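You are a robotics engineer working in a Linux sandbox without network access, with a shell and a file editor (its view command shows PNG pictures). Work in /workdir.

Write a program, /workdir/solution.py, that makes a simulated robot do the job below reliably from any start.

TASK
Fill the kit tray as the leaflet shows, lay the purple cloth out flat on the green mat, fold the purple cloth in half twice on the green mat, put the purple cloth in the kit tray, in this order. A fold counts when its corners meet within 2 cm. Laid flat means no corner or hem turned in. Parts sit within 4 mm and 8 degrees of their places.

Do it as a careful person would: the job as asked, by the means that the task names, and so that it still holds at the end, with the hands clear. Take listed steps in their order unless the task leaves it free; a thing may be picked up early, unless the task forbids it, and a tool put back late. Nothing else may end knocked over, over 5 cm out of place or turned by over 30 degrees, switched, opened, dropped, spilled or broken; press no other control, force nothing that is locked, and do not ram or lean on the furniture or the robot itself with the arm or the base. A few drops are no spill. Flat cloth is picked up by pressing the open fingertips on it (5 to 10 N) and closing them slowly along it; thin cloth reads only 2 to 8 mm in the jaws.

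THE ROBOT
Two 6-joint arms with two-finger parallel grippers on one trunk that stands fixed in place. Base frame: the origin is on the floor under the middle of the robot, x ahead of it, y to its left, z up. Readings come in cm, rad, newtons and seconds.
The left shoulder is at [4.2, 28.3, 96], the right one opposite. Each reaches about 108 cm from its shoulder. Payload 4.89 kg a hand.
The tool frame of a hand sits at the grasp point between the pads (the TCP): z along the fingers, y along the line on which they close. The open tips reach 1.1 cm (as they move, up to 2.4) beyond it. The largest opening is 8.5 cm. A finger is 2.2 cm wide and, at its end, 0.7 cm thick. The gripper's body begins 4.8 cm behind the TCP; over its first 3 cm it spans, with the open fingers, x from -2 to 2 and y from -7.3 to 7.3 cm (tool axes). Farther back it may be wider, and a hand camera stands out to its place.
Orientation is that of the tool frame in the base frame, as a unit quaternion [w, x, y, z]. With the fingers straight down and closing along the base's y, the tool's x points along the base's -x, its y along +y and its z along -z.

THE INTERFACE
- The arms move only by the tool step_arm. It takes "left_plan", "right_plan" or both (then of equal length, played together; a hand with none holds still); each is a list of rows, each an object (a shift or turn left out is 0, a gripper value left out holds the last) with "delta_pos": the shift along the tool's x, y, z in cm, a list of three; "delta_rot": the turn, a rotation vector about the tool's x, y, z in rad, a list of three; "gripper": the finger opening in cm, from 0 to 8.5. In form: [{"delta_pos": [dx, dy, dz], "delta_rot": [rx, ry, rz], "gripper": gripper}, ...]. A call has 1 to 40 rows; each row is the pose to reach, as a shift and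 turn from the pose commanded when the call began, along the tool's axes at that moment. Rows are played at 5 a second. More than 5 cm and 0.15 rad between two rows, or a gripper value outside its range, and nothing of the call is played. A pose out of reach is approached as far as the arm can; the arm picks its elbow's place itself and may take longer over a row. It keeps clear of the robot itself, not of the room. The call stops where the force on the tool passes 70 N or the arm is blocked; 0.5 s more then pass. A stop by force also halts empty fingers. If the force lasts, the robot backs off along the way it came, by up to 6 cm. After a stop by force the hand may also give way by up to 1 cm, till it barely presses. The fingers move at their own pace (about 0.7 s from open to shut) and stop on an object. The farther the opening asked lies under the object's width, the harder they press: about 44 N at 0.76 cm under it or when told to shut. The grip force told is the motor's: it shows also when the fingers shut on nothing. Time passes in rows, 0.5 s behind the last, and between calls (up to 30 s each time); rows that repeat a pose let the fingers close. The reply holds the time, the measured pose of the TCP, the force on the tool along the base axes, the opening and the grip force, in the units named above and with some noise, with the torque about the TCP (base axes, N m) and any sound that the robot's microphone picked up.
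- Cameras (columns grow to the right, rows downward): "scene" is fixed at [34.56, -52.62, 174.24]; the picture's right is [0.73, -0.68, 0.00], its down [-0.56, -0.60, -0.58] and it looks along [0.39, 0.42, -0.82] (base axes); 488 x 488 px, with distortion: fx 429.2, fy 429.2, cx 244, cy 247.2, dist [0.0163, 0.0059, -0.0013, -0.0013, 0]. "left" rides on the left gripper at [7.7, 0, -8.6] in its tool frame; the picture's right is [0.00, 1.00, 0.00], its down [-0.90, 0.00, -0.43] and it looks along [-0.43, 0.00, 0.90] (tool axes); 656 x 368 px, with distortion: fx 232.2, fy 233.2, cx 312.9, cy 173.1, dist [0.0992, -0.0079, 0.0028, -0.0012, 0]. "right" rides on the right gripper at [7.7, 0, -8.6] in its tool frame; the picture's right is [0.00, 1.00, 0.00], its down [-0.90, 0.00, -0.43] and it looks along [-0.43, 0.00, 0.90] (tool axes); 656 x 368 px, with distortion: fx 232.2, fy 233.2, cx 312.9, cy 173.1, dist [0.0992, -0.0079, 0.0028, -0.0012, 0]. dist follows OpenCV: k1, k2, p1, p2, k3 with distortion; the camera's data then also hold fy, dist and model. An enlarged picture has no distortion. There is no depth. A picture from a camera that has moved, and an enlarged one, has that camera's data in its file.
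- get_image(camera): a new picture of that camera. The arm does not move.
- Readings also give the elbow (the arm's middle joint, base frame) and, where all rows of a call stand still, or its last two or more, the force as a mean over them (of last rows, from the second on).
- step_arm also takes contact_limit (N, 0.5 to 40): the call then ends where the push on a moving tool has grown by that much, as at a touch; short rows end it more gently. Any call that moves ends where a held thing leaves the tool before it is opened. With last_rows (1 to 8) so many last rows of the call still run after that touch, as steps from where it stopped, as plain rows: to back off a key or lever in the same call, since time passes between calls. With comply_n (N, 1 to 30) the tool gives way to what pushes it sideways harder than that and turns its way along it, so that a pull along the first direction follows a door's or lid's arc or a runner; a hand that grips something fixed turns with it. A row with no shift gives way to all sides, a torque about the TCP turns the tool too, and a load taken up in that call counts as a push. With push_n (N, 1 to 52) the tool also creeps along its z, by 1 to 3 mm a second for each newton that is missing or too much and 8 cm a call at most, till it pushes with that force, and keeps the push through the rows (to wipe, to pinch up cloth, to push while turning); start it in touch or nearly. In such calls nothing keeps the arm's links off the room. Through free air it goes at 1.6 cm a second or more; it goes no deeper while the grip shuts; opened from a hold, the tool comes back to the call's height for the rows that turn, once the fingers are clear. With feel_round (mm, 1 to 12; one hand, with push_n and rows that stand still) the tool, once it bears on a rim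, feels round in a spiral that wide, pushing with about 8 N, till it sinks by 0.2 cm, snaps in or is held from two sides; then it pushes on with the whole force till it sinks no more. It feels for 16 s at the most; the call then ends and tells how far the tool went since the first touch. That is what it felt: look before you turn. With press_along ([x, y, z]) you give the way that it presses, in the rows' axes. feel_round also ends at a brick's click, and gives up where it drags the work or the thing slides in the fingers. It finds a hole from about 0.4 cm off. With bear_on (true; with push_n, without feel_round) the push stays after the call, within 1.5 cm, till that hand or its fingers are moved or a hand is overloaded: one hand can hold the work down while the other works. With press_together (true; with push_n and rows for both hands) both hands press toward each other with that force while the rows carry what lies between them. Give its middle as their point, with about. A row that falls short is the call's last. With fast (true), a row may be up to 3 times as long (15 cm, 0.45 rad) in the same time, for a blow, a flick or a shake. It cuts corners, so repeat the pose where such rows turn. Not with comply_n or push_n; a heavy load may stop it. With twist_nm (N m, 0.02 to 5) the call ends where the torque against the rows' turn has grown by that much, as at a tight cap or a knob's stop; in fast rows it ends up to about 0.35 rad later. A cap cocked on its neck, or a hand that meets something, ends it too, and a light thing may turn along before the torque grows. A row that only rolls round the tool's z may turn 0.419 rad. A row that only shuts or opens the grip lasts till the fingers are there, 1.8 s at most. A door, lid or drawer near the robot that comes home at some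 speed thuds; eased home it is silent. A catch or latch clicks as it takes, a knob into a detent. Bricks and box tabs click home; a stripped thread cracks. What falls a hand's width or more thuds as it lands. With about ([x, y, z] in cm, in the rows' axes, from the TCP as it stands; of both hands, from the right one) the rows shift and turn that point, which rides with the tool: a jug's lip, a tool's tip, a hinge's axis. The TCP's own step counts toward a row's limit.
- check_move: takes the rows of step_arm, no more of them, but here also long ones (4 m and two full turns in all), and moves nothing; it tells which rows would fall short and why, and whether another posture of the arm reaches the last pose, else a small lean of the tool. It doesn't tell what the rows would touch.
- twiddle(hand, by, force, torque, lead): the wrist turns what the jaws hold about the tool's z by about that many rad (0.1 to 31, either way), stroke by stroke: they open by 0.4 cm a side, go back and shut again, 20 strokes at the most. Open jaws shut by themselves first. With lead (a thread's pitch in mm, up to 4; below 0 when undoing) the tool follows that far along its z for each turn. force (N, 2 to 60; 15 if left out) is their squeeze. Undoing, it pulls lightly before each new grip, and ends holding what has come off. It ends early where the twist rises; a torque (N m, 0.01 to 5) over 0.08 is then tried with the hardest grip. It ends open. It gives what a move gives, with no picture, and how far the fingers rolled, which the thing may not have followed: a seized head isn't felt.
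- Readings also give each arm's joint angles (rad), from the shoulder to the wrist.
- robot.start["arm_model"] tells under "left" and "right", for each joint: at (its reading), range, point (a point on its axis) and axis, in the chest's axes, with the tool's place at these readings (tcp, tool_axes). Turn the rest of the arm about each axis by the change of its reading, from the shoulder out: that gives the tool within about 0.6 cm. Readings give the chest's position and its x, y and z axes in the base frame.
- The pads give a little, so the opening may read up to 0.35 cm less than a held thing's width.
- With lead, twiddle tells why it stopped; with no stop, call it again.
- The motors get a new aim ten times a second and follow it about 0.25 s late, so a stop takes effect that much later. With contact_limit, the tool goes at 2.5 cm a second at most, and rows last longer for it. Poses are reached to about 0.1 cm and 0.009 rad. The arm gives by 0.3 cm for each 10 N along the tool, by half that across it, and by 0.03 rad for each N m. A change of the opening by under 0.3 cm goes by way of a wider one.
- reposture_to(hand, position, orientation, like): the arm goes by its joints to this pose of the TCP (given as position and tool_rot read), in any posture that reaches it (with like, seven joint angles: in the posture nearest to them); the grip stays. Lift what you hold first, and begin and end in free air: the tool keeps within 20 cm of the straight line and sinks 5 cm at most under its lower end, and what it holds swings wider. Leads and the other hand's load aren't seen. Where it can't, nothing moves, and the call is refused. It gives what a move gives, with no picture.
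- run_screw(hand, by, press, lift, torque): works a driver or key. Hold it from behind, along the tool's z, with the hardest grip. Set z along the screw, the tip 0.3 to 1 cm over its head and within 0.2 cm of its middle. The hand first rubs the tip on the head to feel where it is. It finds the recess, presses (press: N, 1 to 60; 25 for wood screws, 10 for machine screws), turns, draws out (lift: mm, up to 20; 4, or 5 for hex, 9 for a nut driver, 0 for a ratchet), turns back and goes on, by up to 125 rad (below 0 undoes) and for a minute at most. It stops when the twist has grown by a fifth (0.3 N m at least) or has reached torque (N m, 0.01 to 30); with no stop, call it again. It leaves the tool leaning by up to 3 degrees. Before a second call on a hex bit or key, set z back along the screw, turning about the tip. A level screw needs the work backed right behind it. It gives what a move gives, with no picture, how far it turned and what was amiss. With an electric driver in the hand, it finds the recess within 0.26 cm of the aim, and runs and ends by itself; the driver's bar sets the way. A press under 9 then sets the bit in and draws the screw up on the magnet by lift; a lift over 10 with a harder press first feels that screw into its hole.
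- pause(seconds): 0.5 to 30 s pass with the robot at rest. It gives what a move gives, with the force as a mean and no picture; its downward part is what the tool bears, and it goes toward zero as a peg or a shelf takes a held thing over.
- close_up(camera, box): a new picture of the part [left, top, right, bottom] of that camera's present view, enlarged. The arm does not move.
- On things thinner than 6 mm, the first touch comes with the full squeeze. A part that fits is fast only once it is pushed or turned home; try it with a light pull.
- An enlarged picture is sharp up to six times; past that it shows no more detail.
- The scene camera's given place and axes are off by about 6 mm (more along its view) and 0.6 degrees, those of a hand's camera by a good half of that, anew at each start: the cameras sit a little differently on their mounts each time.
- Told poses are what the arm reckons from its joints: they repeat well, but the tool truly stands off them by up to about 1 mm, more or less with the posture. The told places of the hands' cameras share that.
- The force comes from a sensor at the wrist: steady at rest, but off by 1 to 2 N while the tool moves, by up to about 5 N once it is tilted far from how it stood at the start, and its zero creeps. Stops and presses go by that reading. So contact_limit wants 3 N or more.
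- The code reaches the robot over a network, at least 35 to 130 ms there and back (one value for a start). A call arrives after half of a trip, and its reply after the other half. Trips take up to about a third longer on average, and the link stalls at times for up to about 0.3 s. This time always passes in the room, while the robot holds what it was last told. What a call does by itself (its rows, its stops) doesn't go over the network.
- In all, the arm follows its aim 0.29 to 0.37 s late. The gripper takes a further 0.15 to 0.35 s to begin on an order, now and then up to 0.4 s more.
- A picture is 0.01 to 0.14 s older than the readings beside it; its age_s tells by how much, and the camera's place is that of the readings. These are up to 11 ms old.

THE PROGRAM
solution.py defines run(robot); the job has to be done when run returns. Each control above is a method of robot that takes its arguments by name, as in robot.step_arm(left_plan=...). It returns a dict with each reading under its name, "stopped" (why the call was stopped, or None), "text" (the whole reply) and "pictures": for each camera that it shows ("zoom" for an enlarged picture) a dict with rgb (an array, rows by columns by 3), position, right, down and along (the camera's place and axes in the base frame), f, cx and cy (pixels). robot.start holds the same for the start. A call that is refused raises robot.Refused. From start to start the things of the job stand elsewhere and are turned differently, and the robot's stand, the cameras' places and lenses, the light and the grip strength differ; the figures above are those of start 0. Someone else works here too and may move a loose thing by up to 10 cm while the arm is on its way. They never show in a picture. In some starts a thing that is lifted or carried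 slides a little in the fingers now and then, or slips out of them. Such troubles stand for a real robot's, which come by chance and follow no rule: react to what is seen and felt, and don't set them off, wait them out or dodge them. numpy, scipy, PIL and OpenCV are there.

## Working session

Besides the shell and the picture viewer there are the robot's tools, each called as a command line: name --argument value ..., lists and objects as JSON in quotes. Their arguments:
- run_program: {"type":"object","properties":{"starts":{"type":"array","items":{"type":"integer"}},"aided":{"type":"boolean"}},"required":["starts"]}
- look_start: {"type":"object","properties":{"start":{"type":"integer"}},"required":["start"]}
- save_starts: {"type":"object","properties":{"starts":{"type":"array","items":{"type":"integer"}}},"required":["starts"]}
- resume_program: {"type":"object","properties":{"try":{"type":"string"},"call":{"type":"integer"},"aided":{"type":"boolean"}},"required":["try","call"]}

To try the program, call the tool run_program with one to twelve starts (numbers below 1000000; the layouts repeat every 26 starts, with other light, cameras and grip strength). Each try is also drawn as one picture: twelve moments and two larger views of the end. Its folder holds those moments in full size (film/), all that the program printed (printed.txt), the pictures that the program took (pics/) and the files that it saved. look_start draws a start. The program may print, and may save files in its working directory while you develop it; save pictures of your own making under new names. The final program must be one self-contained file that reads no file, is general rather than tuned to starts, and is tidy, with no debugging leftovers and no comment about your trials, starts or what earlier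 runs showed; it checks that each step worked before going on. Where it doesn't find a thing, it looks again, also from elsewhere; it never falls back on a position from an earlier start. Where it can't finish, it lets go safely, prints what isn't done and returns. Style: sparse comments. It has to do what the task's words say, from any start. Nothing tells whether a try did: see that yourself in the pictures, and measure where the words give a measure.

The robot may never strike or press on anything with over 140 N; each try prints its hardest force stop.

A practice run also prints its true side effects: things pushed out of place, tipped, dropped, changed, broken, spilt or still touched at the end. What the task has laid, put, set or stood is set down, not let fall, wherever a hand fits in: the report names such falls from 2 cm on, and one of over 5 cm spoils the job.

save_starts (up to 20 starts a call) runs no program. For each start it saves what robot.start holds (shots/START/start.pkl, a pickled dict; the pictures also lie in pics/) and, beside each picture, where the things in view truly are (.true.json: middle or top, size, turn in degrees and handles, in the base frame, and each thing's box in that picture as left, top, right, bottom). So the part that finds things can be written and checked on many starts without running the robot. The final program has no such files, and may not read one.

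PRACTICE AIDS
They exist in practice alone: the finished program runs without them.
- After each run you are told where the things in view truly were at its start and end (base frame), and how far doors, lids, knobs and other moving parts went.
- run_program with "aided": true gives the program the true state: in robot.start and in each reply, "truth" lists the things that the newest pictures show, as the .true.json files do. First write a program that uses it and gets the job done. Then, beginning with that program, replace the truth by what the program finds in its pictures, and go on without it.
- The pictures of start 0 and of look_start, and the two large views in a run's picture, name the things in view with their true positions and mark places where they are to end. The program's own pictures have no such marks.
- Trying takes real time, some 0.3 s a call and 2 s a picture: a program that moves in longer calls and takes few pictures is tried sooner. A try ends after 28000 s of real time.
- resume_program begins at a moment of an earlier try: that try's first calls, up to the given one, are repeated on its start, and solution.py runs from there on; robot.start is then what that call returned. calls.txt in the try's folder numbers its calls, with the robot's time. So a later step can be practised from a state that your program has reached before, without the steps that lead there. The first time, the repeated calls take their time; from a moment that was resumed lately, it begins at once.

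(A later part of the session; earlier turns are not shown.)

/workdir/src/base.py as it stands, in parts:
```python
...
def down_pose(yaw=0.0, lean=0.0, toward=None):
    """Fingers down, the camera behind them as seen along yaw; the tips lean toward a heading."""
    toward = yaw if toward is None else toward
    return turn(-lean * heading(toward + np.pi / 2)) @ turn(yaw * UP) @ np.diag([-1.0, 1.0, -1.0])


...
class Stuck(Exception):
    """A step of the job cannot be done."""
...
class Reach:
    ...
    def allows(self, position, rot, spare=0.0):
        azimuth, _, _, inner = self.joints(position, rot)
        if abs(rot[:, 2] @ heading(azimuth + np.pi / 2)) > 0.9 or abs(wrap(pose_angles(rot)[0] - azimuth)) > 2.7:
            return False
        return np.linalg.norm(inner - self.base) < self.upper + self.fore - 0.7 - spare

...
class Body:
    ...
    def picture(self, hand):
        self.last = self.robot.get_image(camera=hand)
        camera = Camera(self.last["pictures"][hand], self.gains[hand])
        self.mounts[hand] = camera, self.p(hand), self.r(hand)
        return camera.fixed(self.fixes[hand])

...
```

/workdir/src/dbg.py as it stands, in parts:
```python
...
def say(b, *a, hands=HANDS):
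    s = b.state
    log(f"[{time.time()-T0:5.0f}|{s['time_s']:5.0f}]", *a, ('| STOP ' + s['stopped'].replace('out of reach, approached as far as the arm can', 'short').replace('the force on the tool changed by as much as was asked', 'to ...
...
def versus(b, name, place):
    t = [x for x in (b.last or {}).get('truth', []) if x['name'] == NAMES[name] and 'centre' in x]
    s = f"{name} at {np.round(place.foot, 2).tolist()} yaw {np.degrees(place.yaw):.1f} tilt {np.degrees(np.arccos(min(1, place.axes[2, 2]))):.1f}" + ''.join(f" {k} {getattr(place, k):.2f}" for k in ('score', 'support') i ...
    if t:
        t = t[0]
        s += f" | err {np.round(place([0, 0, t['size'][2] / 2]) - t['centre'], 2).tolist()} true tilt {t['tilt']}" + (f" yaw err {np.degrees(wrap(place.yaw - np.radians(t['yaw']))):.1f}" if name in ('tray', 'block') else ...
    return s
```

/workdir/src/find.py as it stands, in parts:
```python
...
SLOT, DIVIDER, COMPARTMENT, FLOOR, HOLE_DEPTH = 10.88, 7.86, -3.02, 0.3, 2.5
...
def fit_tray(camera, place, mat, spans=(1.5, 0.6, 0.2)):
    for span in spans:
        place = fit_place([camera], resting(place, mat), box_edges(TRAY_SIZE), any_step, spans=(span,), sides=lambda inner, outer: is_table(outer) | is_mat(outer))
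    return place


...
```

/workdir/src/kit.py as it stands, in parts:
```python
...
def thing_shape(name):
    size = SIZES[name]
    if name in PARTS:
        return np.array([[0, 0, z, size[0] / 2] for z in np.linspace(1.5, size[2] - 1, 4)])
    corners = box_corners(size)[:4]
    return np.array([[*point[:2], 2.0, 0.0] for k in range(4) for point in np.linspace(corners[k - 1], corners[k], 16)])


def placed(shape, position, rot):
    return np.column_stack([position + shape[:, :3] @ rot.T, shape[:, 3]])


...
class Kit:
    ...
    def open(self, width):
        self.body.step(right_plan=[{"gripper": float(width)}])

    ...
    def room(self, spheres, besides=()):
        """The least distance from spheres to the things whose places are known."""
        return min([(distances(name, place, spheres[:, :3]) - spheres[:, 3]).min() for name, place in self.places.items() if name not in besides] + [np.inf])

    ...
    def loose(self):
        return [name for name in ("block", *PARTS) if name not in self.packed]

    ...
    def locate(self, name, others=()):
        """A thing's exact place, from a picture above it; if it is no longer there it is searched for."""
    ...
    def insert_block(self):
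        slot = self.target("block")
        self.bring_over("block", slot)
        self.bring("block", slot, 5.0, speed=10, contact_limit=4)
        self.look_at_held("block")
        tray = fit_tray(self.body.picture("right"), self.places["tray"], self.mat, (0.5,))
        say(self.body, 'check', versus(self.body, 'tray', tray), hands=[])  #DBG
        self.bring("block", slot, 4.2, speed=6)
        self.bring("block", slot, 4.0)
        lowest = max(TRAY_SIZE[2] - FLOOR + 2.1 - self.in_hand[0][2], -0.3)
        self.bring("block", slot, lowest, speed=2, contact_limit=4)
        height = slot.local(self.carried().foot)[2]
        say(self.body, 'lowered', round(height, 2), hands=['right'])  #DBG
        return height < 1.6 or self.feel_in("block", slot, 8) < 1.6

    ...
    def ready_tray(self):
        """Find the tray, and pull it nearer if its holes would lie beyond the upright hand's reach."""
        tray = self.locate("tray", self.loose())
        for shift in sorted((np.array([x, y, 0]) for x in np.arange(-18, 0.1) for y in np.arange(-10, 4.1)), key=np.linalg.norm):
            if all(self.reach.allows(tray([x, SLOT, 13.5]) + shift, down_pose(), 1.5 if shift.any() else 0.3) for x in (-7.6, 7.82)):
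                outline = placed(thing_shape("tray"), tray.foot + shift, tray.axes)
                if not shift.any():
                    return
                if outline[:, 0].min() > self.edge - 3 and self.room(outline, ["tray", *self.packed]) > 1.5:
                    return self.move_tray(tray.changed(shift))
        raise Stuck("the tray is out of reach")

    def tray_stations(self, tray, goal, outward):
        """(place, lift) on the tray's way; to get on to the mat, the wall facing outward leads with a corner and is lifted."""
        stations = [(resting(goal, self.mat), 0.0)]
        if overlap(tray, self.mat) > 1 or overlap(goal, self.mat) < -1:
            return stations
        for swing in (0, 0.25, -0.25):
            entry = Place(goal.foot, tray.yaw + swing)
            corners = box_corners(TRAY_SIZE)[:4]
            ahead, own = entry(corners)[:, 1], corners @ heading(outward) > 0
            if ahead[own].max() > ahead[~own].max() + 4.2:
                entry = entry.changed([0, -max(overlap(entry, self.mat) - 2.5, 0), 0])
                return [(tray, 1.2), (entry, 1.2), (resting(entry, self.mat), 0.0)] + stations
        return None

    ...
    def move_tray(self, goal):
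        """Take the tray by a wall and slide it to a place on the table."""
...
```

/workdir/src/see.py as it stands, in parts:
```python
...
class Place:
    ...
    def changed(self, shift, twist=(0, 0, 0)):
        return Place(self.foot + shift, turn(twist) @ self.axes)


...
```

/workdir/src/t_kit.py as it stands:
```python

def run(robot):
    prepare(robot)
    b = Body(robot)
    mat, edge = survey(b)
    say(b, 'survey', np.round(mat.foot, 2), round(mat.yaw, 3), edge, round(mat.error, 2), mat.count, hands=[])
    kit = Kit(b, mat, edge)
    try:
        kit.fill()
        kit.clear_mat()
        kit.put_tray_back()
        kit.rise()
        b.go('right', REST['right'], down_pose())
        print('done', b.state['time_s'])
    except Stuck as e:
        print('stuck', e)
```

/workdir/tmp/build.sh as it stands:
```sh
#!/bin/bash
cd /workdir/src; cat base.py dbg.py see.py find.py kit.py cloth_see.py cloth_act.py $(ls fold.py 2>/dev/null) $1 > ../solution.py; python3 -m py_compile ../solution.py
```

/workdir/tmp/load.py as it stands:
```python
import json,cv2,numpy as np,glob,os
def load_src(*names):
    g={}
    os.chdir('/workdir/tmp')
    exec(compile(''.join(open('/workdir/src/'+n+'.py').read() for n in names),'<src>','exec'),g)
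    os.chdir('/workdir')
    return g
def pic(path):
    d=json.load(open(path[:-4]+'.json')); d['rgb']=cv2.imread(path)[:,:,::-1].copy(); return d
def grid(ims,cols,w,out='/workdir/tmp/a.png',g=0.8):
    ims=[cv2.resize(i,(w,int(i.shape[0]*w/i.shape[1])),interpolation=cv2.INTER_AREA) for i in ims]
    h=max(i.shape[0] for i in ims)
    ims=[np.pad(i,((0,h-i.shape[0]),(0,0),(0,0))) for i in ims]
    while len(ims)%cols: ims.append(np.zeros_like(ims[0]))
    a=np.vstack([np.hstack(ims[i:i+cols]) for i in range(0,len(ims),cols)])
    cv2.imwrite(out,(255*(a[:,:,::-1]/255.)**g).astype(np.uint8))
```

```bash
cd /workdir && python3 - <<'EOF'
import re
p='src/kit.py'; s=open(p).read()
old=s[s.index('        tray = self.locate("tray", self.loose())\n        for shift in sorted'):s.index('    def tray_stations')]
new='''        tray = self.locate("tray", self.loose())
        shifts = sorted((np.array([x, y, 0]) for x in np.arange(-18, 0.1) for y in np.arange(-10, 6.1)), key=np.linalg.norm)
        for margin in (1.5, 0.5, -np.inf):
            for shift in shifts:
                if all(self.reach.allows(tray([x, SLOT, 13.5]) + shift, down_pose(), max(margin * shift.any(), 0.3) if shift.any() else 0.3) for x in (-7.6, 7.82)):
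                    outline = placed(thing_shape("tray"), tray.foot + shift, tray.axes)
                    if not shift.any():
                        return
                    if outline[:, 0].min() > self.edge - 6 and self.room(outline, ["tray", *self.packed]) > margin:
                        return self.move_tray(tray.changed(shift))
        raise Stuck("the tray is out of reach")

'''
new=new.replace('max(margin * shift.any(), 0.3) if shift.any() else 0.3','max(margin, 0.5) if shift.any() else 0.3').replace('(1.5, 0.5, -np.inf)','(1.5, 0.5)')
s=s.replace(old,new)
s=s.replace('''        tray = fit_tray(self.body.picture("right"), self.places["tray"], self.mat, (0.5,))
        say(self.body, 'check', versus(self.body, 'tray', tray), hands=[])  #DBG
''','''        tray = fit_tray(self.body.picture("right"), self.places["tray"], self.mat, (0.5,))  #DBG
        say(self.body, 'check', versus(self.body, 'tray', tray), hands=[])  #DBG
''')
open(p,'w').write(s)
EOF
python3 tmp/plan.py && tmp/build.sh t_kit.py
```

```text
0 tray[-5.  0.] wall[  0.  -13.9] lean0 n2 | block:0.9 | tray[  0.1 -13.4] wall[10.7  2. ] lean0 n2 | tray[ 4.9 13.4] wall[-10.7   2. ] lean0 n2 0.2
1 green stage[-7.5  1.6] 0° lean14 c-0.0 | tray[ -3.9 -26.3] wall[-10.7  -2. ] lean0 n2 | tray[ 3.9 26.3] wall[10.7 -2. ] lean0 n5 sw0 0.5
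2 tray[ -1.6 -26.5] wall[-10.7  -2. ] lean0 n2 | tray[ 1.6 26.5] wall[10.7 -2. ] lean0 n5 sw0 0.2
3 block stage[6.6 0.1] -34° lean0 c-1.0 | tray[ -2.5 -25.3] wall[10.7  2. ] lean0 n2 | tray[ 2.5 25.3] wall[ -4.  -13.9] lean0 n5 sw0 0.4
4 tray[ -4.6 -25.2] wall[10.7  2. ] lean0 n2 | tray[ 4.6 25.2] wall[ -4.  -13.9] lean0 n5 sw0 0.2
5 tray[ -0.4 -28.4] wall[-10.7  -2. ] lean0 n2 | tray[ 0.4 28.4] wall[10.7 -2. ] lean0 n5 sw0 0.2
6 block stage[  0.2 -10.4] -69° lean0 c-0.2 | yellow stage[-2.4  3.9] 0° lean2 c-0.8 | tray[ -5.8 -22.1] wall[10.7  2. ] lean0 n2 | tray[ 5.8 22.1] wall[ -4.  -13.9] lean0 n5 sw0 0.5
7 green stage[-5.  -0.7] 0° lean7 c-0.5 | tray[ -5.1 -19.8] wall[-10.7  -2. ] lean0 n2 | tray[ 5.1 19.8] wall[10.7 -2. ] lean0 n5 sw0 0.5
8 tray[ -7.  -24.4] wall[-10.7  -5.3] lean17 n2 | tray[ 7.  24.4] wall[10.7 -2. ] lean0 n5 sw-0 0.2
9 block stage[-15.1   0.3] 34° lean11 c1.1 | tray[ -0.2 -26.1] wall[-10.7   2. ] lean0 n2 | tray[ 0.2 26.1] wall[  8.  -13.9] lean0 n5 sw-0 0.4
10 tray[-3. -2.] wall[  8.  -13.9] lean0 n2 | red stage[-3.1  0.3] 0° lean2 c-0.8 | tray[  0.2 -15.3] wall[10.7  2. ] lean0 n2 | tray[ 2.8 17.3] wall[-10.7   2. ] lean0 n5 sw0 0.5
11 tray[-5.  0.] wall[  8.  -13.9] lean0 n2 | tray[  3.9 -26.1] wall[10.7  2. ] lean0 n2 | tray[ 1.1 26.1] wall[-10.7  -6. ] lean0 n5 sw0 0.3
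12 yellow stage[-5.  -0.5] 0° lean5 c-0.7 | tray[ -6.2 -18.9] wall[-10.7  -2. ] lean0 n2 | tray[ 6.2 18.9] wall[10.7  2.4] lean9 n5 sw0 0.5
13 tray[-8. -3.] wall[-10.7  -2. ] lean0 n2 | tray[ -4.2 -23.2] wall[ -4.  -13.9] lean0 n2 | tray[12.2 26.2] wall[-10.7 -10. ] lean0 n5 sw-14 0.3
14 red stage[-13.2   0. ] 0° lean25 c0.8 | tray[ -2.6 -23.5] wall[10.7  2. ] lean0 n2 | tray[ 2.6 23.5] wall[ -4.  -13.9] lean0 n5 sw-0 0.7
15 red stage[-3.9  2.4] 0° lean5 c-0.7 | tray[ -4.1 -29.2] wall[-10.7   2. ] lean0 n2 | tray[ 4.1 29.2] wall[ 10.7 -10. ] lean0 n5 sw0 0.5
16 block:1.5 | tray[ -1.4 -25.3] wall[10.7  2. ] lean0 n2 | tray[ 1.4 25.3] wall[ -4.  -13.9] lean0 n5 sw0 0.3
17 green stage[-3.6 -4.5] 0° lean5 c-0.7 | tray[ -4.5 -19.1] wall[-10.7  -2. ] lean0 n2 | tray[ 4.5 19.1] wall[10.7  2. ] lean0 n5 sw0 0.5
18 tray[-5. -1.] wall[  8.  -13.9] lean0 n2 | yellow stage[-4.9 -0.6] 0° lean7 c-0.5 | tray[  5.2 -24.5] wall[10.7  2. ] lean0 n2 | tray[-0.2 25.5] wall[-10.7  -2. ] lean0 n5 sw0 0.5
19 block stage[  5.5 -22.5] 34° lean0 c-0.7 | block:0.1 | yellow stage[-16.9  -4.1] 0° lean30 c1.1 | tray[ -7.4 -19.5] wall[10.7  2. ] lean0 n2 | tray[ 7.4 19.5] wall[ -4.  -13.9] lean0 n5 sw0 0.8
20 tray[-9.  0.] wall[ -8.  -13.9] lean0 n2 | tray[  1.4 -23.5] wall[10.7 -2. ] lean0 n2 | tray[ 7.6 23.5] wall[-10.7   2. ] lean0 n5 sw-0 0.3
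21 tray[ -2.6 -28.9] wall[-10.7  -2. ] lean0 n2 | tray[ 2.6 28.9] wall[10.7 -2. ] lean0 n5 sw0 0.3
22 tray[-8. -1.] wall[  8.  -13.9] lean0 n2 | red stage[-4.7 -0.3] 0° lean2 c-0.8 | tray[  3.4 -23.4] wall[10.7  2. ] lean0 n2 | tray[ 4.6 24.4] wall[-10.7  -2. ] lean0 n5 sw0 0.5
23 yellow stage[-7.   0.2] 0° lean11 c-0.2 | tray[ -5.7 -36.4] wall[-10.7   2.3] lean9 n2 | tray[ 5.7 36.4] wall[10.7 -6. ] lean0 n5 sw0 0.6
24 tray[-8.  0.] wall[ -0.  -13.9] lean0 n2 | red stage[-7.6 -0.8] 0° lean11 c-0.2 | tray[  6.5 -18.3] wall[10.7  2. ] lean0 n2 | tray[ 1.5 18.3] wall[-10.7   2. ] lean0 n2 0.6
25 block stage[  4.9 -18.3] 34° lean0 c-1.0 | tray[ -4.8 -19.7] wall[10.7  2. ] lean0 n2 | tray[ 4.8 19.7] wall[ -0.  -13.9] lean0 n5 sw0 0.4
```

run_program --starts '[4,13,9,19,24,20,22,23,8,14,6,11]' --aided true

```text
start 4: the program ran to its end; ended at 293 s after 186 calls; force stops 0; side effects: none; picture: runs/035_start4/film.png
truly, at the start (base frame, cm): kit tray middle [80.1, -14.8, 75.9], turned 177.0 degrees; foam block middle [77.0, -37.9, 76.1], turned 173.0 degrees; blue spray bottle middle [95.4, -39.1, 78.8], turned -38.0 degrees; green refill bottle middle [81.2, -46.7, 78.1], turned -132.0 degrees; yellow swab tube middle [90.1, -48.1, 77.6], turned -105.0 degrees; red lens brush middle [77.9, -61.6, 77.9], turned -10.0 degrees; purple cloth middle [83.8, 37.0, 76.1], its own corners [[77.3, 44.8, 74.9], [81.2, 37.3, 74.2], [80.7, 23.9, 74.4], [93.5, 45.4, 74.1]], 33% lying open; green mat top [81.5, 6.5, 74.2], turned -90.0 degrees; kit tray top [80.2, -11.8, 74.5], turned 177.0 degrees
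truly, at the end (base frame, cm): kit tray middle [75.2, -39.9, 75.7], turned 178.0 degrees; foam block middle [74.9, -50.8, 76.5], turned 178.0 degrees; blue spray bottle middle [82.5, -51.1, 80.8], turned -41.0 degrees; green refill bottle middle [77.1, -50.9, 80.1], turned -131.0 degrees; yellow swab tube middle [71.8, -50.7, 79.6], turned -104.0 degrees; red lens brush middle [67.0, -50.5, 79.9], turned 4.0 degrees; purple cloth middle [83.8, 37.0, 76.1], its own corners [[77.3, 44.8, 74.9], [81.2, 37.3, 74.2], [80.7, 23.9, 74.4], [93.5, 45.4, 74.1]], 33% lying open; green mat top [81.5, 6.5, 74.2], turned -90.0 degrees; kit tray top [75.3, -36.9, 74.3], turned 178.0 degrees
stuck the kit tray was not found

start 13: the program ran to its end; ended at 90 s after 54 calls; force stops 0; side effects: none; picture: runs/035_start13/film.png
truly, at the start (base frame, cm): kit tray middle [87.0, -13.3, 75.9], turned 0.0 degrees; foam block middle [79.3, -53.4, 76.1], turned -108.0 degrees; blue spray bottle middle [67.1, -36.4, 78.8], turned -63.0 degrees; green refill bottle middle [66.3, -46.9, 78.1], turned 156.0 degrees; yellow swab tube middle [79.3, -36.0, 77.6], turned 73.0 degrees; red lens brush middle [85.7, -37.6, 77.9], turned -118.0 degrees; purple cloth middle [85.3, 35.1, 76.2], its own corners [[77.1, 39.4, 74.6], [83.7, 33.2, 74.3], [80.7, 29.8, 74.1], [89.1, 44.2, 74.1]], 22% lying open; green mat top [81.5, 6.5, 74.2], turned -90.0 degrees; kit tray top [86.9, -16.3, 74.5], turned 0.0 degrees
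truly, at the end (base frame, cm): kit tray middle [87.0, -13.3, 75.9], turned 0.0 degrees; foam block middle [79.3, -53.4, 76.1], turned -108.0 degrees; blue spray bottle middle [67.1, -36.4, 78.8], turned -63.0 degrees; green refill bottle middle [66.3, -46.9, 78.1], turned 156.0 degrees; yellow swab tube middle [79.3, -36.0, 77.6], turned 73.0 degrees; red lens brush middle [85.7, -37.6, 77.9], turned -118.0 degrees; purple cloth middle [85.3, 35.1, 76.2], its own corners [[77.1, 39.4, 74.6], [83.7, 33.2, 74.3], [80.7, 29.8, 74.1], [89.1, 44.2, 74.1]], 22% lying open; green mat top [81.5, 6.5, 74.2], turned -90.0 degrees; kit tray top [86.9, -16.3, 74.5], turned 0.0 degrees; leaflet middle [117.7, -19.8, 87.3], turned -98.0 degrees
stuck the kit tray was not found

start 9: the program ran to its end; ended at 100 s after 58 calls; force stops 0; side effects: none; picture: runs/035_start9/film.png
truly, at the start (base frame, cm): kit tray middle [86.0, -27.0, 75.9], turned 146.0 degrees; foam block middle [108.1, -55.8, 76.1], turned -23.0 degrees; blue spray bottle middle [86.4, -73.0, 78.8], turned -39.0 degrees; green refill bottle middle [88.2, -66.2, 78.1], turned -16.0 degrees; yellow swab tube middle [88.2, -49.9, 77.6], turned 122.0 degrees; red lens brush middle [79.5, -66.4, 77.9], turned 105.0 degrees; purple cloth middle [83.0, 25.0, 76.0], its own corners [[74.5, 29.1, 74.8], [81.5, 23.7, 74.1], [80.1, 18.2, 74.1], [87.7, 35.8, 74.1]], 25% lying open; green mat top [86.5, -3.5, 74.2], turned -90.0 degrees; kit tray top [87.7, -24.5, 74.5], turned 146.0 degrees
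truly, at the end (base frame, cm): kit tray middle [86.0, -27.0, 75.9], turned 146.0 degrees; foam block middle [108.1, -55.8, 76.1], turned -23.0 degrees; blue spray bottle middle [86.4, -73.0, 78.8], turned -39.0 degrees; green refill bottle middle [88.2, -66.2, 78.1], turned -16.0 degrees; yellow swab tube middle [88.2, -49.9, 77.6], turned 122.0 degrees; red lens brush middle [79.5, -66.4, 77.9], turned 105.0 degrees; purple cloth middle [83.0, 25.0, 76.0], its own corners [[74.5, 29.1, 74.8], [81.5, 23.7, 74.1], [80.1, 18.2, 74.1], [87.7, 35.8, 74.1]], 25% lying open; green mat top [86.5, -3.5, 74.2], turned -90.0 degrees; kit tray top [87.7, -24.5, 74.5], turned 146.0 degrees; leaflet middle [122.4, -25.4, 87.3], turned -96.0 degrees
stuck the kit tray was not found

start 19: the program ran to its end; ended at 91 s after 54 calls; force stops 0; side effects: none; picture: runs/035_start19/film.png
truly, at the start (base frame, cm): kit tray middle [83.8, -26.2, 75.8], turned 173.0 degrees; foam block middle [82.5, -46.0, 76.1], turned 2.0 degrees; blue spray bottle middle [83.3, -61.0, 78.8], turned -163.0 degrees; green refill bottle middle [71.5, -63.8, 78.1], turned -101.0 degrees; yellow swab tube middle [107.9, -46.4, 77.6], turned -122.0 degrees; red lens brush middle [90.2, -55.1, 77.9], turned -16.0 degrees; purple cloth middle [82.7, 23.5, 76.3], its own corners [[73.6, 25.2, 74.1], [80.8, 22.2, 74.1], [79.5, 18.0, 75.6], [83.7, 34.6, 74.1]], 21% lying open; green mat top [81.5, 1.5, 74.2], turned -90.0 degrees; kit tray top [84.1, -23.3, 74.5], turned 173.0 degrees
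truly, at the end (base frame, cm): kit tray middle [83.8, -26.2, 75.8], turned 173.0 degrees; foam block middle [82.5, -46.0, 76.1], turned 2.0 degrees; blue spray bottle middle [83.3, -61.0, 78.8], turned -163.0 degrees; green refill bottle middle [71.5, -63.8, 78.1], turned -101.0 degrees; yellow swab tube middle [107.9, -46.4, 77.6], turned -122.0 degrees; red lens brush middle [90.2, -55.1, 77.9], turned -16.0 degrees; purple cloth middle [82.7, 23.5, 76.3], its own corners [[73.6, 25.2, 74.1], [80.8, 22.2, 74.1], [79.5, 18.0, 75.6], [83.7, 34.6, 74.1]], 21% lying open; green mat top [81.5, 1.5, 74.2], turned -90.0 degrees; kit tray top [84.1, -23.3, 74.5], turned 173.0 degrees; leaflet middle [114.9, -17.5, 87.3], turned -86.0 degrees
stuck the kit tray was not found

start 24: the program ran to its end; ended at 102 s after 60 calls; force stops 0; side effects: none; picture: runs/035_start24/film.png
truly, at the start (base frame, cm): kit tray middle [84.5, -14.5, 75.7], turned -90.0 degrees; foam block middle [93.0, -30.8, 76.1], turned 175.0 degrees; blue spray bottle middle [88.7, -38.5, 78.8], turned -26.0 degrees; green refill bottle middle [70.3, -30.9, 78.1], turned -7.0 degrees; yellow swab tube middle [84.6, -49.3, 77.6], turned 95.0 degrees; red lens brush middle [100.6, -43.7, 77.9], turned 56.0 degrees; purple cloth middle [83.6, 47.4, 76.2], its own corners [[74.9, 52.6, 75.6], [81.7, 45.3, 74.3], [79.3, 42.7, 76.0], [86.1, 58.2, 74.1]], 24% lying open; green mat top [86.5, 16.5, 74.2], turned -90.0 degrees; kit tray top [81.5, -14.5, 74.3], turned -90.0 degrees
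truly, at the end (base frame, cm): kit tray middle [84.5, -14.5, 75.7], turned -90.0 degrees; foam block middle [93.0, -30.8, 76.1], turned 175.0 degrees; blue spray bottle middle [88.7, -38.5, 78.8], turned -26.0 degrees; green refill bottle middle [70.3, -30.9, 78.1], turned -7.0 degrees; yellow swab tube middle [84.6, -49.3, 77.6], turned 95.0 degrees; red lens brush middle [100.6, -43.7, 77.9], turned 56.0 degrees; purple cloth middle [83.6, 47.4, 76.2], its own corners [[74.9, 52.6, 75.6], [81.7, 45.3, 74.3], [79.3, 42.7, 76.0], [86.1, 58.2, 74.1]], 24% lying open; green mat top [86.5, 16.5, 74.2], turned -90.0 degrees; kit tray top [81.5, -14.5, 74.3], turned -90.0 degrees
stuck the kit tray was not found

start 20: the program ran to its end; ended at 139 s after 83 calls; force stops 0; side effects: none; picture: runs/035_start20/film.png
truly, at the start (base frame, cm): kit tray middle [88.7, -22.4, 75.8], turned -67.0 degrees; foam block middle [70.8, -50.8, 76.1], turned 91.0 degrees; blue spray bottle middle [84.9, -49.1, 78.8], turned -167.0 degrees; green refill bottle middle [93.3, -63.6, 78.1], turned 150.0 degrees; yellow swab tube middle [87.9, -54.6, 77.6], turned -119.0 degrees; red lens brush middle [90.2, -46.4, 77.9], turned 48.0 degrees; purple cloth middle [74.7, 29.3, 76.0], its own corners [[68.3, 36.2, 75.2], [72.4, 29.1, 74.1], [69.6, 25.8, 76.3], [83.1, 37.6, 74.1]], 26% lying open; green mat top [81.5, 1.5, 74.2], turned -90.0 degrees; kit tray top [86.0, -23.6, 74.5], turned -67.0 degrees
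truly, at the end (base frame, cm): kit tray middle [79.8, -22.6, 75.8], turned -68.0 degrees; foam block middle [70.8, -50.8, 76.1], turned 91.0 degrees; blue spray bottle middle [84.9, -49.1, 78.8], turned -167.0 degrees; green refill bottle middle [93.3, -63.6, 78.1], turned 150.0 degrees; yellow swab tube middle [87.9, -54.6, 77.6], turned -119.0 degrees; red lens brush middle [90.2, -46.4, 77.9], turned 48.0 degrees; purple cloth middle [74.7, 29.3, 76.0], its own corners [[68.3, 36.2, 75.2], [72.4, 29.1, 74.1], [69.6, 25.8, 76.3], [83.1, 37.6, 74.1]], 26% lying open; green mat top [81.5, 1.5, 74.2], turned -90.0 degrees; kit tray top [77.0, -23.8, 74.5], turned -68.0 degrees
stuck the kit tray was not found

start 22: the program ran to its end; ended at 91 s after 54 calls; force stops 0; side effects: none; picture: runs/035_start22/film.png
truly, at the start (base frame, cm): kit tray middle [85.1, -15.5, 75.9], turned -107.0 degrees; foam block middle [92.5, -41.9, 76.1], turned -31.0 degrees; blue spray bottle middle [67.9, -34.8, 78.8], turned 30.0 degrees; green refill bottle middle [79.5, -58.3, 78.1], turned -20.0 degrees; yellow swab tube middle [77.2, -47.8, 77.6], turned -18.0 degrees; red lens brush middle [95.7, -57.2, 77.9], turned 110.0 degrees; purple cloth middle [79.4, 34.5, 76.4], its own corners [[73.4, 40.7, 74.7], [78.1, 34.2, 74.1], [72.5, 30.1, 74.1], [89.0, 41.3, 74.1]], 23% lying open; green mat top [81.5, 6.5, 74.2], turned -90.0 degrees; kit tray top [82.2, -14.6, 74.5], turned -107.0 degrees
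truly, at the end (base frame, cm): kit tray middle [85.1, -15.5, 75.9], turned -107.0 degrees; foam block middle [92.5, -41.9, 76.1], turned -31.0 degrees; blue spray bottle middle [67.9, -34.8, 78.8], turned 30.0 degrees; green refill bottle middle [79.5, -58.3, 78.1], turned -20.0 degrees; yellow swab tube middle [77.2, -47.8, 77.6], turned -18.0 degrees; red lens brush middle [95.7, -57.2, 77.9], turned 110.0 degrees; purple cloth middle [79.4, 34.5, 76.4], its own corners [[73.4, 40.7, 74.7], [78.1, 34.2, 74.1], [72.5, 30.1, 74.1], [89.0, 41.3, 74.1]], 23% lying open; green mat top [81.5, 6.5, 74.2], turned -90.0 degrees; kit tray top [82.2, -14.6, 74.5], turned -107.0 degrees; leaflet middle [118.1, -12.1, 87.3], turned -89.0 degrees
stuck the kit tray was not found

start 23: the program ran to its end; ended at 340 s after 185 calls; force stops 0; side effects: none; picture: runs/035_start23/film.png
truly, at the start (base frame, cm): kit tray middle [86.1, -3.1, 75.9], turned 150.0 degrees; foam block middle [78.4, -29.2, 76.1], turned -171.0 degrees; blue spray bottle middle [69.4, -47.8, 78.8], turned 34.0 degrees; green refill bottle middle [83.3, -53.3, 78.1], turned 23.0 degrees; yellow swab tube middle [101.0, -41.7, 77.6], turned 137.0 degrees; red lens brush middle [95.4, -33.9, 77.9], turned -68.0 degrees; purple cloth middle [80.2, 43.7, 76.1], its own corners [[70.9, 47.3, 74.1], [78.3, 43.6, 74.1], [77.0, 39.4, 77.4], [87.1, 55.4, 74.1]], 27% lying open; green mat top [81.5, 16.5, 74.2], turned -90.0 degrees; kit tray top [87.6, -0.5, 74.5], turned 150.0 degrees
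truly, at the end (base frame, cm): kit tray middle [86.4, -3.1, 75.9], turned 150.0 degrees; foam block middle [80.8, -12.5, 76.6], turned 150.0 degrees; blue spray bottle middle [87.3, -16.4, 80.9], turned 9.0 degrees; green refill bottle middle [82.6, -13.7, 80.2], turned 1.0 degrees; yellow swab tube middle [78.2, -11.0, 79.7], turned 109.0 degrees; red lens brush middle [74.0, -8.6, 80.1], turned -103.0 degrees; purple cloth middle [80.2, 43.7, 76.1], its own corners [[70.9, 47.3, 74.1], [78.3, 43.6, 74.1], [77.0, 39.4, 77.4], [87.1, 55.4, 74.1]], 27% lying open; green mat top [81.5, 16.5, 74.2], turned -90.0 degrees; kit tray top [87.9, -0.5, 74.6], turned 150.0 degrees
done 340.3

start 8: the program ran to its end; ended at 308 s after 179 calls; force stops 0; side effects: none; picture: runs/035_start8/film.png
truly, at the start (base frame, cm): kit tray middle [92.2, -25.0, 75.9], turned 104.0 degrees; foam block middle [88.5, -46.5, 76.1], turned 8.0 degrees; blue spray bottle middle [71.2, -57.0, 78.8], turned 175.0 degrees; green refill bottle middle [86.1, -57.2, 78.1], turned -169.0 degrees; yellow swab tube middle [91.9, -56.3, 77.6], turned 34.0 degrees; red lens brush middle [79.8, -65.7, 77.9], turned 72.0 degrees; purple cloth middle [85.7, 20.5, 76.2], its own corners [[79.9, 28.3, 74.5], [84.4, 20.1, 74.1], [81.9, 18.2, 78.8], [92.7, 29.0, 74.1]], 25% lying open; green mat top [86.5, -3.5, 74.2], turned -90.0 degrees; kit tray top [95.1, -24.3, 74.5], turned 104.0 degrees
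truly, at the end (base frame, cm): kit tray middle [92.2, -24.9, 75.9], turned 105.0 degrees; foam block middle [81.9, -27.7, 76.6], turned 106.0 degrees; blue spray bottle middle [83.9, -35.0, 80.9], turned 114.0 degrees; green refill bottle middle [82.4, -29.8, 80.3], turned 128.0 degrees; yellow swab tube middle [81.1, -24.8, 79.8], turned -31.0 degrees; red lens brush middle [79.8, -20.2, 80.2], turned -165.0 degrees; purple cloth middle [85.7, 20.5, 76.2], its own corners [[79.9, 28.3, 74.5], [84.4, 20.1, 74.1], [81.9, 18.2, 78.8], [92.7, 29.0, 74.1]], 25% lying open; green mat top [86.5, -3.5, 74.2], turned -90.0 degrees; kit tray top [95.1, -24.1, 74.5], turned 105.0 degrees
done 307.7

start 14: the program ran to its end; ended at 94 s after 56 calls; force stops 0; side effects: none; picture: runs/035_start14/film.png
truly, at the start (base frame, cm): kit tray middle [78.1, -26.5, 75.8], turned -177.0 degrees; foam block middle [93.5, -48.6, 76.1], turned 177.0 degrees; blue spray bottle middle [74.2, -52.7, 78.8], turned 91.0 degrees; green refill bottle middle [82.1, -58.8, 78.1], turned 39.0 degrees; yellow swab tube middle [73.6, -58.1, 77.6], turned -42.0 degrees; red lens brush middle [104.2, -61.5, 77.9], turned 98.0 degrees; purple cloth middle [78.4, 27.0, 75.8], its own corners [[70.5, 33.7, 75.1], [75.5, 26.5, 74.1], [78.8, 13.8, 74.7], [88.0, 36.7, 74.3]], 36% lying open; green mat top [81.5, -3.5, 74.2], turned -90.0 degrees; kit tray top [77.9, -23.5, 74.5], turned -177.0 degrees
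truly, at the end (base frame, cm): kit tray middle [78.1, -26.5, 75.8], turned -177.0 degrees; foam block middle [93.5, -48.6, 76.1], turned 177.0 degrees; blue spray bottle middle [74.2, -52.7, 78.8], turned 91.0 degrees; green refill bottle middle [82.1, -58.8, 78.1], turned 39.0 degrees; yellow swab tube middle [73.6, -58.1, 77.6], turned -42.0 degrees; red lens brush middle [104.2, -61.5, 77.9], turned 98.0 degrees; purple cloth middle [78.4, 27.0, 75.8], its own corners [[70.5, 33.7, 75.1], [75.5, 26.5, 74.1], [78.8, 13.8, 74.7], [88.0, 36.7, 74.3]], 36% lying open; green mat top [81.5, -3.5, 74.2], turned -90.0 degrees; kit tray top [77.9, -23.5, 74.5], turned -177.0 degrees; leaflet middle [114.1, -19.5, 87.3], turned -101.0 degrees
stuck the kit tray was not found

start 6: the program ran to its end; ended at 100 s after 56 calls; force stops 0; side effects: none; picture: runs/035_start6/film.png
truly, at the start (base frame, cm): kit tray middle [81.6, -23.1, 75.8], turned 176.0 degrees; foam block middle [87.8, -43.1, 76.1], turned 3.0 degrees; blue spray bottle middle [79.2, -61.2, 78.8], turned -107.0 degrees; green refill bottle middle [69.6, -61.8, 78.1], turned -154.0 degrees; yellow swab tube middle [96.4, -51.4, 77.6], turned 51.0 degrees; red lens brush middle [70.1, -43.0, 77.9], turned 143.0 degrees; purple cloth middle [89.6, 30.1, 75.9], its own corners [[83.3, 38.3, 74.5], [86.3, 30.3, 74.2], [91.4, 15.3, 74.3], [96.9, 39.4, 74.1]], 35% lying open; green mat top [81.5, 1.5, 74.2], turned -90.0 degrees; kit tray top [81.9, -20.1, 74.5], turned 176.0 degrees
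truly, at the end (base frame, cm): kit tray middle [81.6, -23.1, 75.8], turned 176.0 degrees; foam block middle [87.8, -43.1, 76.1], turned 3.0 degrees; blue spray bottle middle [79.2, -61.2, 78.8], turned -107.0 degrees; green refill bottle middle [69.6, -61.8, 78.1], turned -154.0 degrees; yellow swab tube middle [96.4, -51.4, 77.6], turned 51.0 degrees; red lens brush middle [70.1, -43.0, 77.9], turned 143.0 degrees; purple cloth middle [89.6, 30.1, 75.9], its own corners [[83.3, 38.3, 74.5], [86.3, 30.3, 74.2], [91.4, 15.3, 74.3], [96.9, 39.4, 74.1]], 35% lying open; green mat top [81.5, 1.5, 74.2], turned -90.0 degrees; kit tray top [81.9, -20.1, 74.5], turned 176.0 degrees; leaflet middle [112.8, -12.4, 87.3], turned -94.0 degrees
stuck the kit tray was not found

start 11: the program ran to its end; ended at 92 s after 54 calls; force stops 0; side effects: none; picture: runs/035_start11/film.png
truly, at the start (base frame, cm): kit tray middle [82.8, -16.5, 75.9], turned -127.0 degrees; foam block middle [88.7, -40.3, 76.1], turned 12.0 degrees; blue spray bottle middle [79.5, -60.9, 78.8], turned -175.0 degrees; green refill bottle middle [91.4, -60.0, 78.1], turned 158.0 degrees; yellow swab tube middle [85.7, -54.0, 77.6], turned 23.0 degrees; red lens brush middle [65.1, -39.0, 77.9], turned -134.0 degrees; purple cloth middle [77.8, 31.9, 75.9], its own corners [[68.8, 36.8, 74.4], [76.3, 31.0, 74.1], [75.3, 25.2, 76.4], [84.7, 42.7, 74.1]], 27% lying open; green mat top [81.5, 6.5, 74.2], turned -90.0 degrees; kit tray top [80.4, -14.7, 74.5], turned -127.0 degrees
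truly, at the end (base frame, cm): kit tray middle [82.8, -16.5, 75.9], turned -127.0 degrees; foam block middle [88.7, -40.3, 76.1], turned 12.0 degrees; blue spray bottle middle [79.5, -60.9, 78.8], turned -175.0 degrees; green refill bottle middle [91.4, -60.0, 78.1], turned 158.0 degrees; yellow swab tube middle [85.7, -54.0, 77.6], turned 23.0 degrees; red lens brush middle [65.1, -39.0, 77.9], turned -134.0 degrees; purple cloth middle [77.8, 31.9, 75.9], its own corners [[68.8, 36.8, 74.4], [76.3, 31.0, 74.1], [75.3, 25.2, 76.4], [84.7, 42.7, 74.1]], 27% lying open; green mat top [81.5, 6.5, 74.2], turned -90.0 degrees; kit tray top [80.4, -14.7, 74.5], turned -127.0 degrees; leaflet middle [117.3, -18.4, 87.3], turned -86.0 degrees
stuck the kit tray was not found
```

```bash
cd /workdir && for s in 13 19 11; do echo == $s; grep -v "scan \(block\|blue\|green\|yellow\|red\)" runs/035_start$s/log.txt | cut -c1-170 | head -14; done; grep -h "locate tray\|check" runs/035_start{4,23,8,20}/log.txt | cut -c1-170; ls runs/035_start13/pics | tail -30
```

```text
== 13
[   82|   59] survey [81.54  6.62 73.94] -0.0 61.037791057545704 0.15 1526 
   scan tray at [87.04, -13.38, 73.94] yaw 178.8 tilt 0.0 score 0.75 | err [0.04, -0.08, -0.26] true tilt 1 yaw err 178.8
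   scan tray at [87.54, -12.88, 73.94] yaw 0.0 tilt 0.0 score 0.95 | err [0.54, 0.42, -0.26] true tilt 1 yaw err 0.0
[   90|   63] locate tray at [87.15, -13.19, 74.11] yaw -0.7 tilt 0.7 support 0.50 | err [0.15, 0.09, -0.09] true tilt 1 yaw err -0.7 
   scan tray at [87.54, -12.38, 73.94] yaw 0.0 tilt 0.0 score 0.86 | err [0.54, 0.92, -0.26] true tilt 1 yaw err 0.0
   scan tray at [87.54, -12.88, 73.94] yaw 0.0 tilt 0.0 score 0.94 | err [0.54, 0.42, -0.26] true tilt 1 yaw err 0.0
[   99|   68] locate tray at [87.16, -13.17, 74.11] yaw -0.6 tilt 0.7 support 0.50 | err [0.16, 0.11, -0.09] true tilt 1 yaw err -0.6 
   scan tray at [87.54, -11.88, 73.94] yaw 178.8 tilt 0.0 score 0.78 | err [0.54, 1.42, -0.26] true tilt 1 yaw err 178.8
   scan tray at [87.54, -12.88, 73.94] yaw 0.0 tilt 0.0 score 0.94 | err [0.54, 0.42, -0.26] true tilt 1 yaw err 0.0
[  110|   75] locate tray at [87.14, -13.21, 74.11] yaw -0.6 tilt 0.7 support 0.50 | err [0.14, 0.07, -0.09] true tilt 1 yaw err -0.6 
   scan tray at [87.54, -12.88, 73.94] yaw 0.0 tilt 0.0 score 0.95 | err [0.54, 0.42, -0.26] true tilt 1 yaw err 0.0
   scan tray at [87.54, -12.88, 73.94] yaw 0.0 tilt 0.0 score 0.94 | err [0.54, 0.42, -0.26] true tilt 1 yaw err 0.0
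[  118|   80] locate tray at [87.13, -13.19, 74.11] yaw -0.6 tilt 0.7 support 0.50 | err [0.13, 0.09, -0.09] true tilt 1 yaw err -0.6 
   scan tray at [87.04, -12.88, 73.94] yaw 178.8 tilt 0.0 score 0.75 | err [0.04, 0.42, -0.26] true tilt 1 yaw err 178.8
== 19
[   85|   61] survey [81.66  1.5  74.11] -0.001 61.155339883210715 0.21 1505 
   scan tray at [84.16, -26.0, 74.11] yaw 171.9 tilt 0.0 score 0.83 | err [0.36, 0.2, 0.01] true tilt 0 yaw err -1.1
   scan tray at [84.16, -26.0, 74.11] yaw 171.9 tilt 0.0 score 0.86 | err [0.36, 0.2, 0.01] true tilt 0 yaw err -1.1
[   93|   65] locate tray at [84.04, -26.4, 74.23] yaw 172.7 tilt 0.5 support 0.49 | err [0.24, -0.21, 0.13] true tilt 0 yaw err -0.3 
   scan tray at [84.16, -25.5, 74.11] yaw 171.9 tilt 0.0 score 0.80 | err [0.36, 0.7, 0.01] true tilt 0 yaw err -1.1
   scan tray at [84.16, -26.0, 74.11] yaw 171.9 tilt 0.0 score 0.84 | err [0.36, 0.2, 0.01] true tilt 0 yaw err -1.1
[  103|   71] locate tray at [84.05, -26.41, 74.23] yaw 172.7 tilt 0.5 support 0.49 | err [0.25, -0.22, 0.13] true tilt 0 yaw err -0.3 
   scan tray at [84.16, -25.5, 74.11] yaw 171.9 tilt 0.0 score 0.87 | err [0.36, 0.7, 0.01] true tilt 0 yaw err -1.1
   scan tray at [84.16, -26.0, 74.11] yaw 171.9 tilt 0.0 score 0.85 | err [0.36, 0.2, 0.01] true tilt 0 yaw err -1.1
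[  113|   78] locate tray at [84.06, -26.44, 74.23] yaw 172.7 tilt 0.5 support 0.49 | err [0.26, -0.26, 0.13] true tilt 0 yaw err -0.3 
   scan tray at [84.16, -26.5, 74.11] yaw 175.3 tilt 0.0 score 0.83 | err [0.36, -0.3, 0.01] true tilt 0 yaw err 2.3
   scan tray at [84.16, -26.0, 74.11] yaw 171.9 tilt 0.0 score 0.85 | err [0.36, 0.2, 0.01] true tilt 0 yaw err -1.1
[  121|   82] locate tray at [84.06, -26.46, 74.23] yaw 172.7 tilt 0.5 support 0.49 | err [0.26, -0.27, 0.13] true tilt 0 yaw err -0.3 
   scan tray at [84.66, -26.0, 74.11] yaw 171.9 tilt 0.0 score 0.83 | err [0.86, 0.2, 0.01] true tilt 0 yaw err -1.1
== 11
[   91|   60] survey [81.6   6.46 73.98] -0.002 61.10027777312516 0.17 1541 
   scan tray at [83.6, -16.04, 73.98] yaw 51.6 tilt 0.0 score 0.92 | err [0.8, 0.46, -0.22] true tilt 1 yaw err 178.6
   scan tray at [83.6, -16.54, 73.98] yaw 51.6 tilt 0.0 score 0.90 | err [0.8, -0.04, -0.22] true tilt 1 yaw err 178.6
[   98|   64] locate tray at [82.98, -16.64, 74.13] yaw -127.0 tilt 0.5 support 0.48 | err [0.18, -0.16, -0.07] true tilt 1 yaw err -0.0 
   scan tray at [83.1, -15.54, 73.98] yaw 51.6 tilt 0.0 score 0.87 | err [0.3, 0.96, -0.22] true tilt 1 yaw err 178.6
   scan tray at [83.6, -16.54, 73.98] yaw 51.6 tilt 0.0 score 0.91 | err [0.8, -0.04, -0.22] true tilt 1 yaw err 178.6
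[  108|   70] locate tray at [82.94, -16.65, 74.13] yaw -127.0 tilt 0.5 support 0.50 | err [0.14, -0.17, -0.07] true tilt 1 yaw err 0.0 
   scan tray at [83.6, -15.54, 73.98] yaw 51.6 tilt 0.0 score 0.94 | err [0.8, 0.96, -0.22] true tilt 1 yaw err 178.6
   scan tray at [83.6, -16.54, 73.98] yaw 51.6 tilt 0.0 score 0.91 | err [0.8, -0.04, -0.22] true tilt 1 yaw err 178.6
[  119|   77] locate tray at [82.93, -16.62, 74.13] yaw -127.0 tilt 0.5 support 0.48 | err [0.13, -0.14, -0.07] true tilt 1 yaw err -0.0 
   scan tray at [83.1, -16.54, 73.98] yaw 51.6 tilt 0.0 score 0.91 | err [0.3, -0.04, -0.22] true tilt 1 yaw err 178.6
   scan tray at [83.6, -16.54, 73.98] yaw 51.6 tilt 0.0 score 0.91 | err [0.8, -0.04, -0.22] true tilt 1 yaw err 178.6
[  127|   82] locate tray at [82.89, -16.67, 74.13] yaw -127.0 tilt 0.5 support 0.50 | err [0.09, -0.19, -0.07] true tilt 1 yaw err -0.0 
   scan tray at [83.6, -16.04, 73.98] yaw 51.6 tilt 0.0 score 0.92 | err [0.8, 0.46, -0.22] true tilt 1 yaw err 178.6
[  101|   72] locate tray at [80.14, -14.75, 74.18] yaw 177.0 tilt 0.6 support 0.55 | err [0.04, 0.03, -0.02] true tilt 1 yaw err 0.0 
[  136|   92] check tray at [80.13, -14.59, 74.18] yaw 177.2 tilt 0.6 support 0.13 | err [0.03, 0.19, -0.02] true tilt 1 yaw err 0.2 
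[  369|  224] locate tray at [80.15, -14.66, 74.18] yaw 177.2 tilt 0.6 support 0.53 | err [0.05, 0.12, -0.02] true tilt 1 yaw err 0.2 
[  378|  229] locate tray at [80.15, -14.71, 74.18] yaw 177.8 tilt 0.7 support 0.61 | err [0.05, 0.07, -0.02] true tilt 1 yaw err 0.8 
[  435|  260] locate tray at [75.29, -40.12, 74.02] yaw 178.5 tilt 0.0 support 0.50 | err [0.09, -0.22, 0.02] true tilt 0 yaw err 0.5 
[  443|  264] locate tray at [75.25, -40.11, 74.02] yaw 178.4 tilt 0.0 support 0.51 | err [0.05, -0.21, 0.02] true tilt 0 yaw err 0.4 
[  450|  268] locate tray at [75.3, -40.15, 74.02] yaw 178.4 tilt 0.0 support 0.56 | err [0.1, -0.25, 0.02] true tilt 0 yaw err 0.4 
[  453|  269] locate tray at [75.29, -40.11, 74.02] yaw 178.4 tilt 0.0 support 0.52 | err [0.09, -0.21, 0.02] true tilt 0 yaw err 0.4 
[  460|  273] locate tray at [75.27, -40.16, 74.02] yaw 178.4 tilt 0.0 support 0.54 | err [0.07, -0.26, 0.02] true tilt 0 yaw err 0.4 
[  470|  279] locate tray at [75.29, -40.13, 74.02] yaw 178.4 tilt 0.0 support 0.53 | err [0.09, -0.23, 0.02] true tilt 0 yaw err 0.4 
[  482|  285] locate tray at [75.26, -40.11, 74.02] yaw 178.5 tilt 0.0 support 0.49 | err [0.06, -0.21, 0.02] true tilt 0 yaw err 0.5 
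[  490|  289] locate tray at [75.28, -40.13, 74.02] yaw 178.4 tilt 0.0 support 0.48 | err [0.08, -0.23, 0.02] true tilt 0 yaw err 0.4 
[  497|  292] locate tray at [75.21, -40.18, 74.02] yaw 177.9 tilt 0.0 support 0.46 | err [0.01, -0.28, 0.02] true tilt 0 yaw err -0.1 
[   99|   65] locate tray at [86.14, -3.16, 74.2] yaw 149.8 tilt 0.6 support 0.58 | err [0.04, -0.08, 0.0] true tilt 1 yaw err -0.2 
[  135|   86] check tray at [86.28, -2.9, 74.2] yaw 149.9 tilt 0.6 support 0.12 | err [0.18, 0.18, 0.0] true tilt 1 yaw err -0.1 
[  494|  270] locate tray at [86.51, -3.09, 74.2] yaw 150.0 tilt 0.6 support 0.65 | err [0.21, 0.19, 0.0] true tilt 1 yaw err -0.0 
[  562|  302] locate tray at [80.48, -39.76, 74.02] yaw 150.1 tilt 0.0 support 0.61 | err [0.28, -0.06, 0.02] true tilt 0 yaw err 0.1 
[  565|  303] locate tray at [80.48, -39.74, 74.02] yaw 150.1 tilt 0.0 support 0.56 | err [0.28, -0.04, 0.02] true tilt 0 yaw err 0.1 
[  647|  337] locate tray at [86.37, -2.91, 74.2] yaw 150.0 tilt 0.6 support 0.57 | err [-0.03, 0.17, 0.0] true tilt 1 yaw err -0.0 
[  104|   69] locate tray at [92.3, -24.82, 74.16] yaw 104.8 tilt 0.7 support 0.54 | err [0.1, 0.16, -0.04] true tilt 1 yaw err 0.8 
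[  113|   74] locate tray at [92.35, -24.87, 74.16] yaw 104.2 tilt 0.7 support 0.50 | err [0.15, 0.11, -0.04] true tilt 1 yaw err 0.2 
[  124|   81] locate tray at [92.33, -24.91, 74.16] yaw 104.3 tilt 0.7 support 0.49 | err [0.13, 0.07, -0.04] true tilt 1 yaw err 0.3 
[  132|   86] locate tray at [92.29, -24.8, 74.16] yaw 104.4 tilt 0.7 support 0.57 | err [0.09, 0.18, -0.04] true tilt 1 yaw err 0.4 
[  175|  109] check tray at [92.27, -24.75, 74.16] yaw 104.4 tilt 0.7 support 0.07 | err [0.07, 0.23, -0.04] true tilt 1 yaw err 0.4 
[  424|  242] locate tray at [92.44, -24.85, 74.16] yaw 105.1 tilt 0.7 support 0.63 | err [0.24, 0.13, -0.04] true tilt 1 yaw err 0.1 
[  478|  268] locate tray at [85.1, -49.52, 74.0] yaw 105.1 tilt 0.0 support 0.60 | err [0.3, 0.08, -0.0] true tilt 0 yaw err 0.1 
[  480|  270] locate tray at [85.13, -49.54, 74.0] yaw 105.1 tilt 0.0 support 0.58 | err [0.33, 0.06, -0.0] true tilt 0 yaw err 0.1 
[  542|  298] locate tray at [92.47, -24.78, 74.16] yaw 105.5 tilt 0.7 support 0.49 | err [0.27, 0.1, -0.04] true tilt 1 yaw err 0.5 
[  554|  305] locate tray at [92.42, -24.72, 74.16] yaw 106.1 tilt 0.7 support 0.57 | err [0.22, 0.16, -0.04] true tilt 1 yaw err 1.1 
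[   99|   65] locate tray at [88.84, -22.38, 74.1] yaw -66.8 tilt 0.5 support 0.49 | err [0.14, 0.0, 0.0] true tilt 1 yaw err 0.2 
[  108|   70] locate tray at [88.82, -22.35, 74.1] yaw -66.9 tilt 0.5 support 0.50 | err [0.12, 0.03, 0.0] true tilt 1 yaw err 0.1 
[  118|   76] locate tray at [88.86, -22.37, 74.1] yaw -66.8 tilt 0.5 support 0.49 | err [0.16, 0.01, 0.0] true tilt 1 yaw err 0.2 
[  125|   80] locate tray at [88.84, -22.37, 74.1] yaw -66.8 tilt 0.5 support 0.49 | err [0.14, 0.01, 0.0] true tilt 1 yaw err 0.2 
[  134|   85] locate tray at [88.84, -22.39, 74.1] yaw -66.8 tilt 0.5 support 0.49 | err [0.14, -0.01, 0.0] true tilt 1 yaw err 0.2 
[  143|   90] locate tray at [88.81, -22.33, 74.1] yaw -66.8 tilt 0.5 support 0.56 | err [0.11, 0.06, 0.0] true tilt 1 yaw err 0.2 
[  179|  113] locate tray at [79.9, -22.57, 74.1] yaw -67.8 tilt 0.5 support 0.48 | err [0.1, 0.01, -0.0] true tilt 1 yaw err 0.2 
[  187|  118] locate tray at [79.86, -22.54, 74.1] yaw -67.8 tilt 0.5 support 0.48 | err [0.06, 0.04, -0.0] true tilt 1 yaw err 0.2 
[  197|  124] locate tray at [79.91, -22.56, 74.1] yaw -67.8 tilt 0.5 support 0.49 | err [0.11, 0.03, -0.0] true tilt 1 yaw err 0.2 
[  206|  128] locate tray at [79.88, -22.54, 74.1] yaw -67.8 tilt 0.5 support 0.48 | err [0.08, 0.05, -0.0] true tilt 1 yaw err 0.2 
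[  214|  133] locate tray at [79.87, -22.56, 74.1] yaw -67.8 tilt 0.5 support 0.49 | err [0.07, 0.02, -0.0] true tilt 1 yaw err 0.2 
[  224|  139] locate tray at [79.85, -22.57, 74.1] yaw -67.8 tilt 0.5 support 0.48 | err [0.05, 0.02, -0.0] true tilt 1 yaw err 0.2 
031_right.json
031_right.png
034_right.json
034_right.png
036_right.json
036_right.png
040_right.json
040_right.png
042_right.json
042_right.png
045_right.json
045_right.png
047_right.json
047_right.png
050_right.json
050_right.png
052_right.json
052_right.png
055_right.json
055_right.png
057_right.json
057_right.png
059_right.json
059_right.png
062_right.json
062_right.png
064_right.json
064_right.png
067_right.json
067_right.png
```

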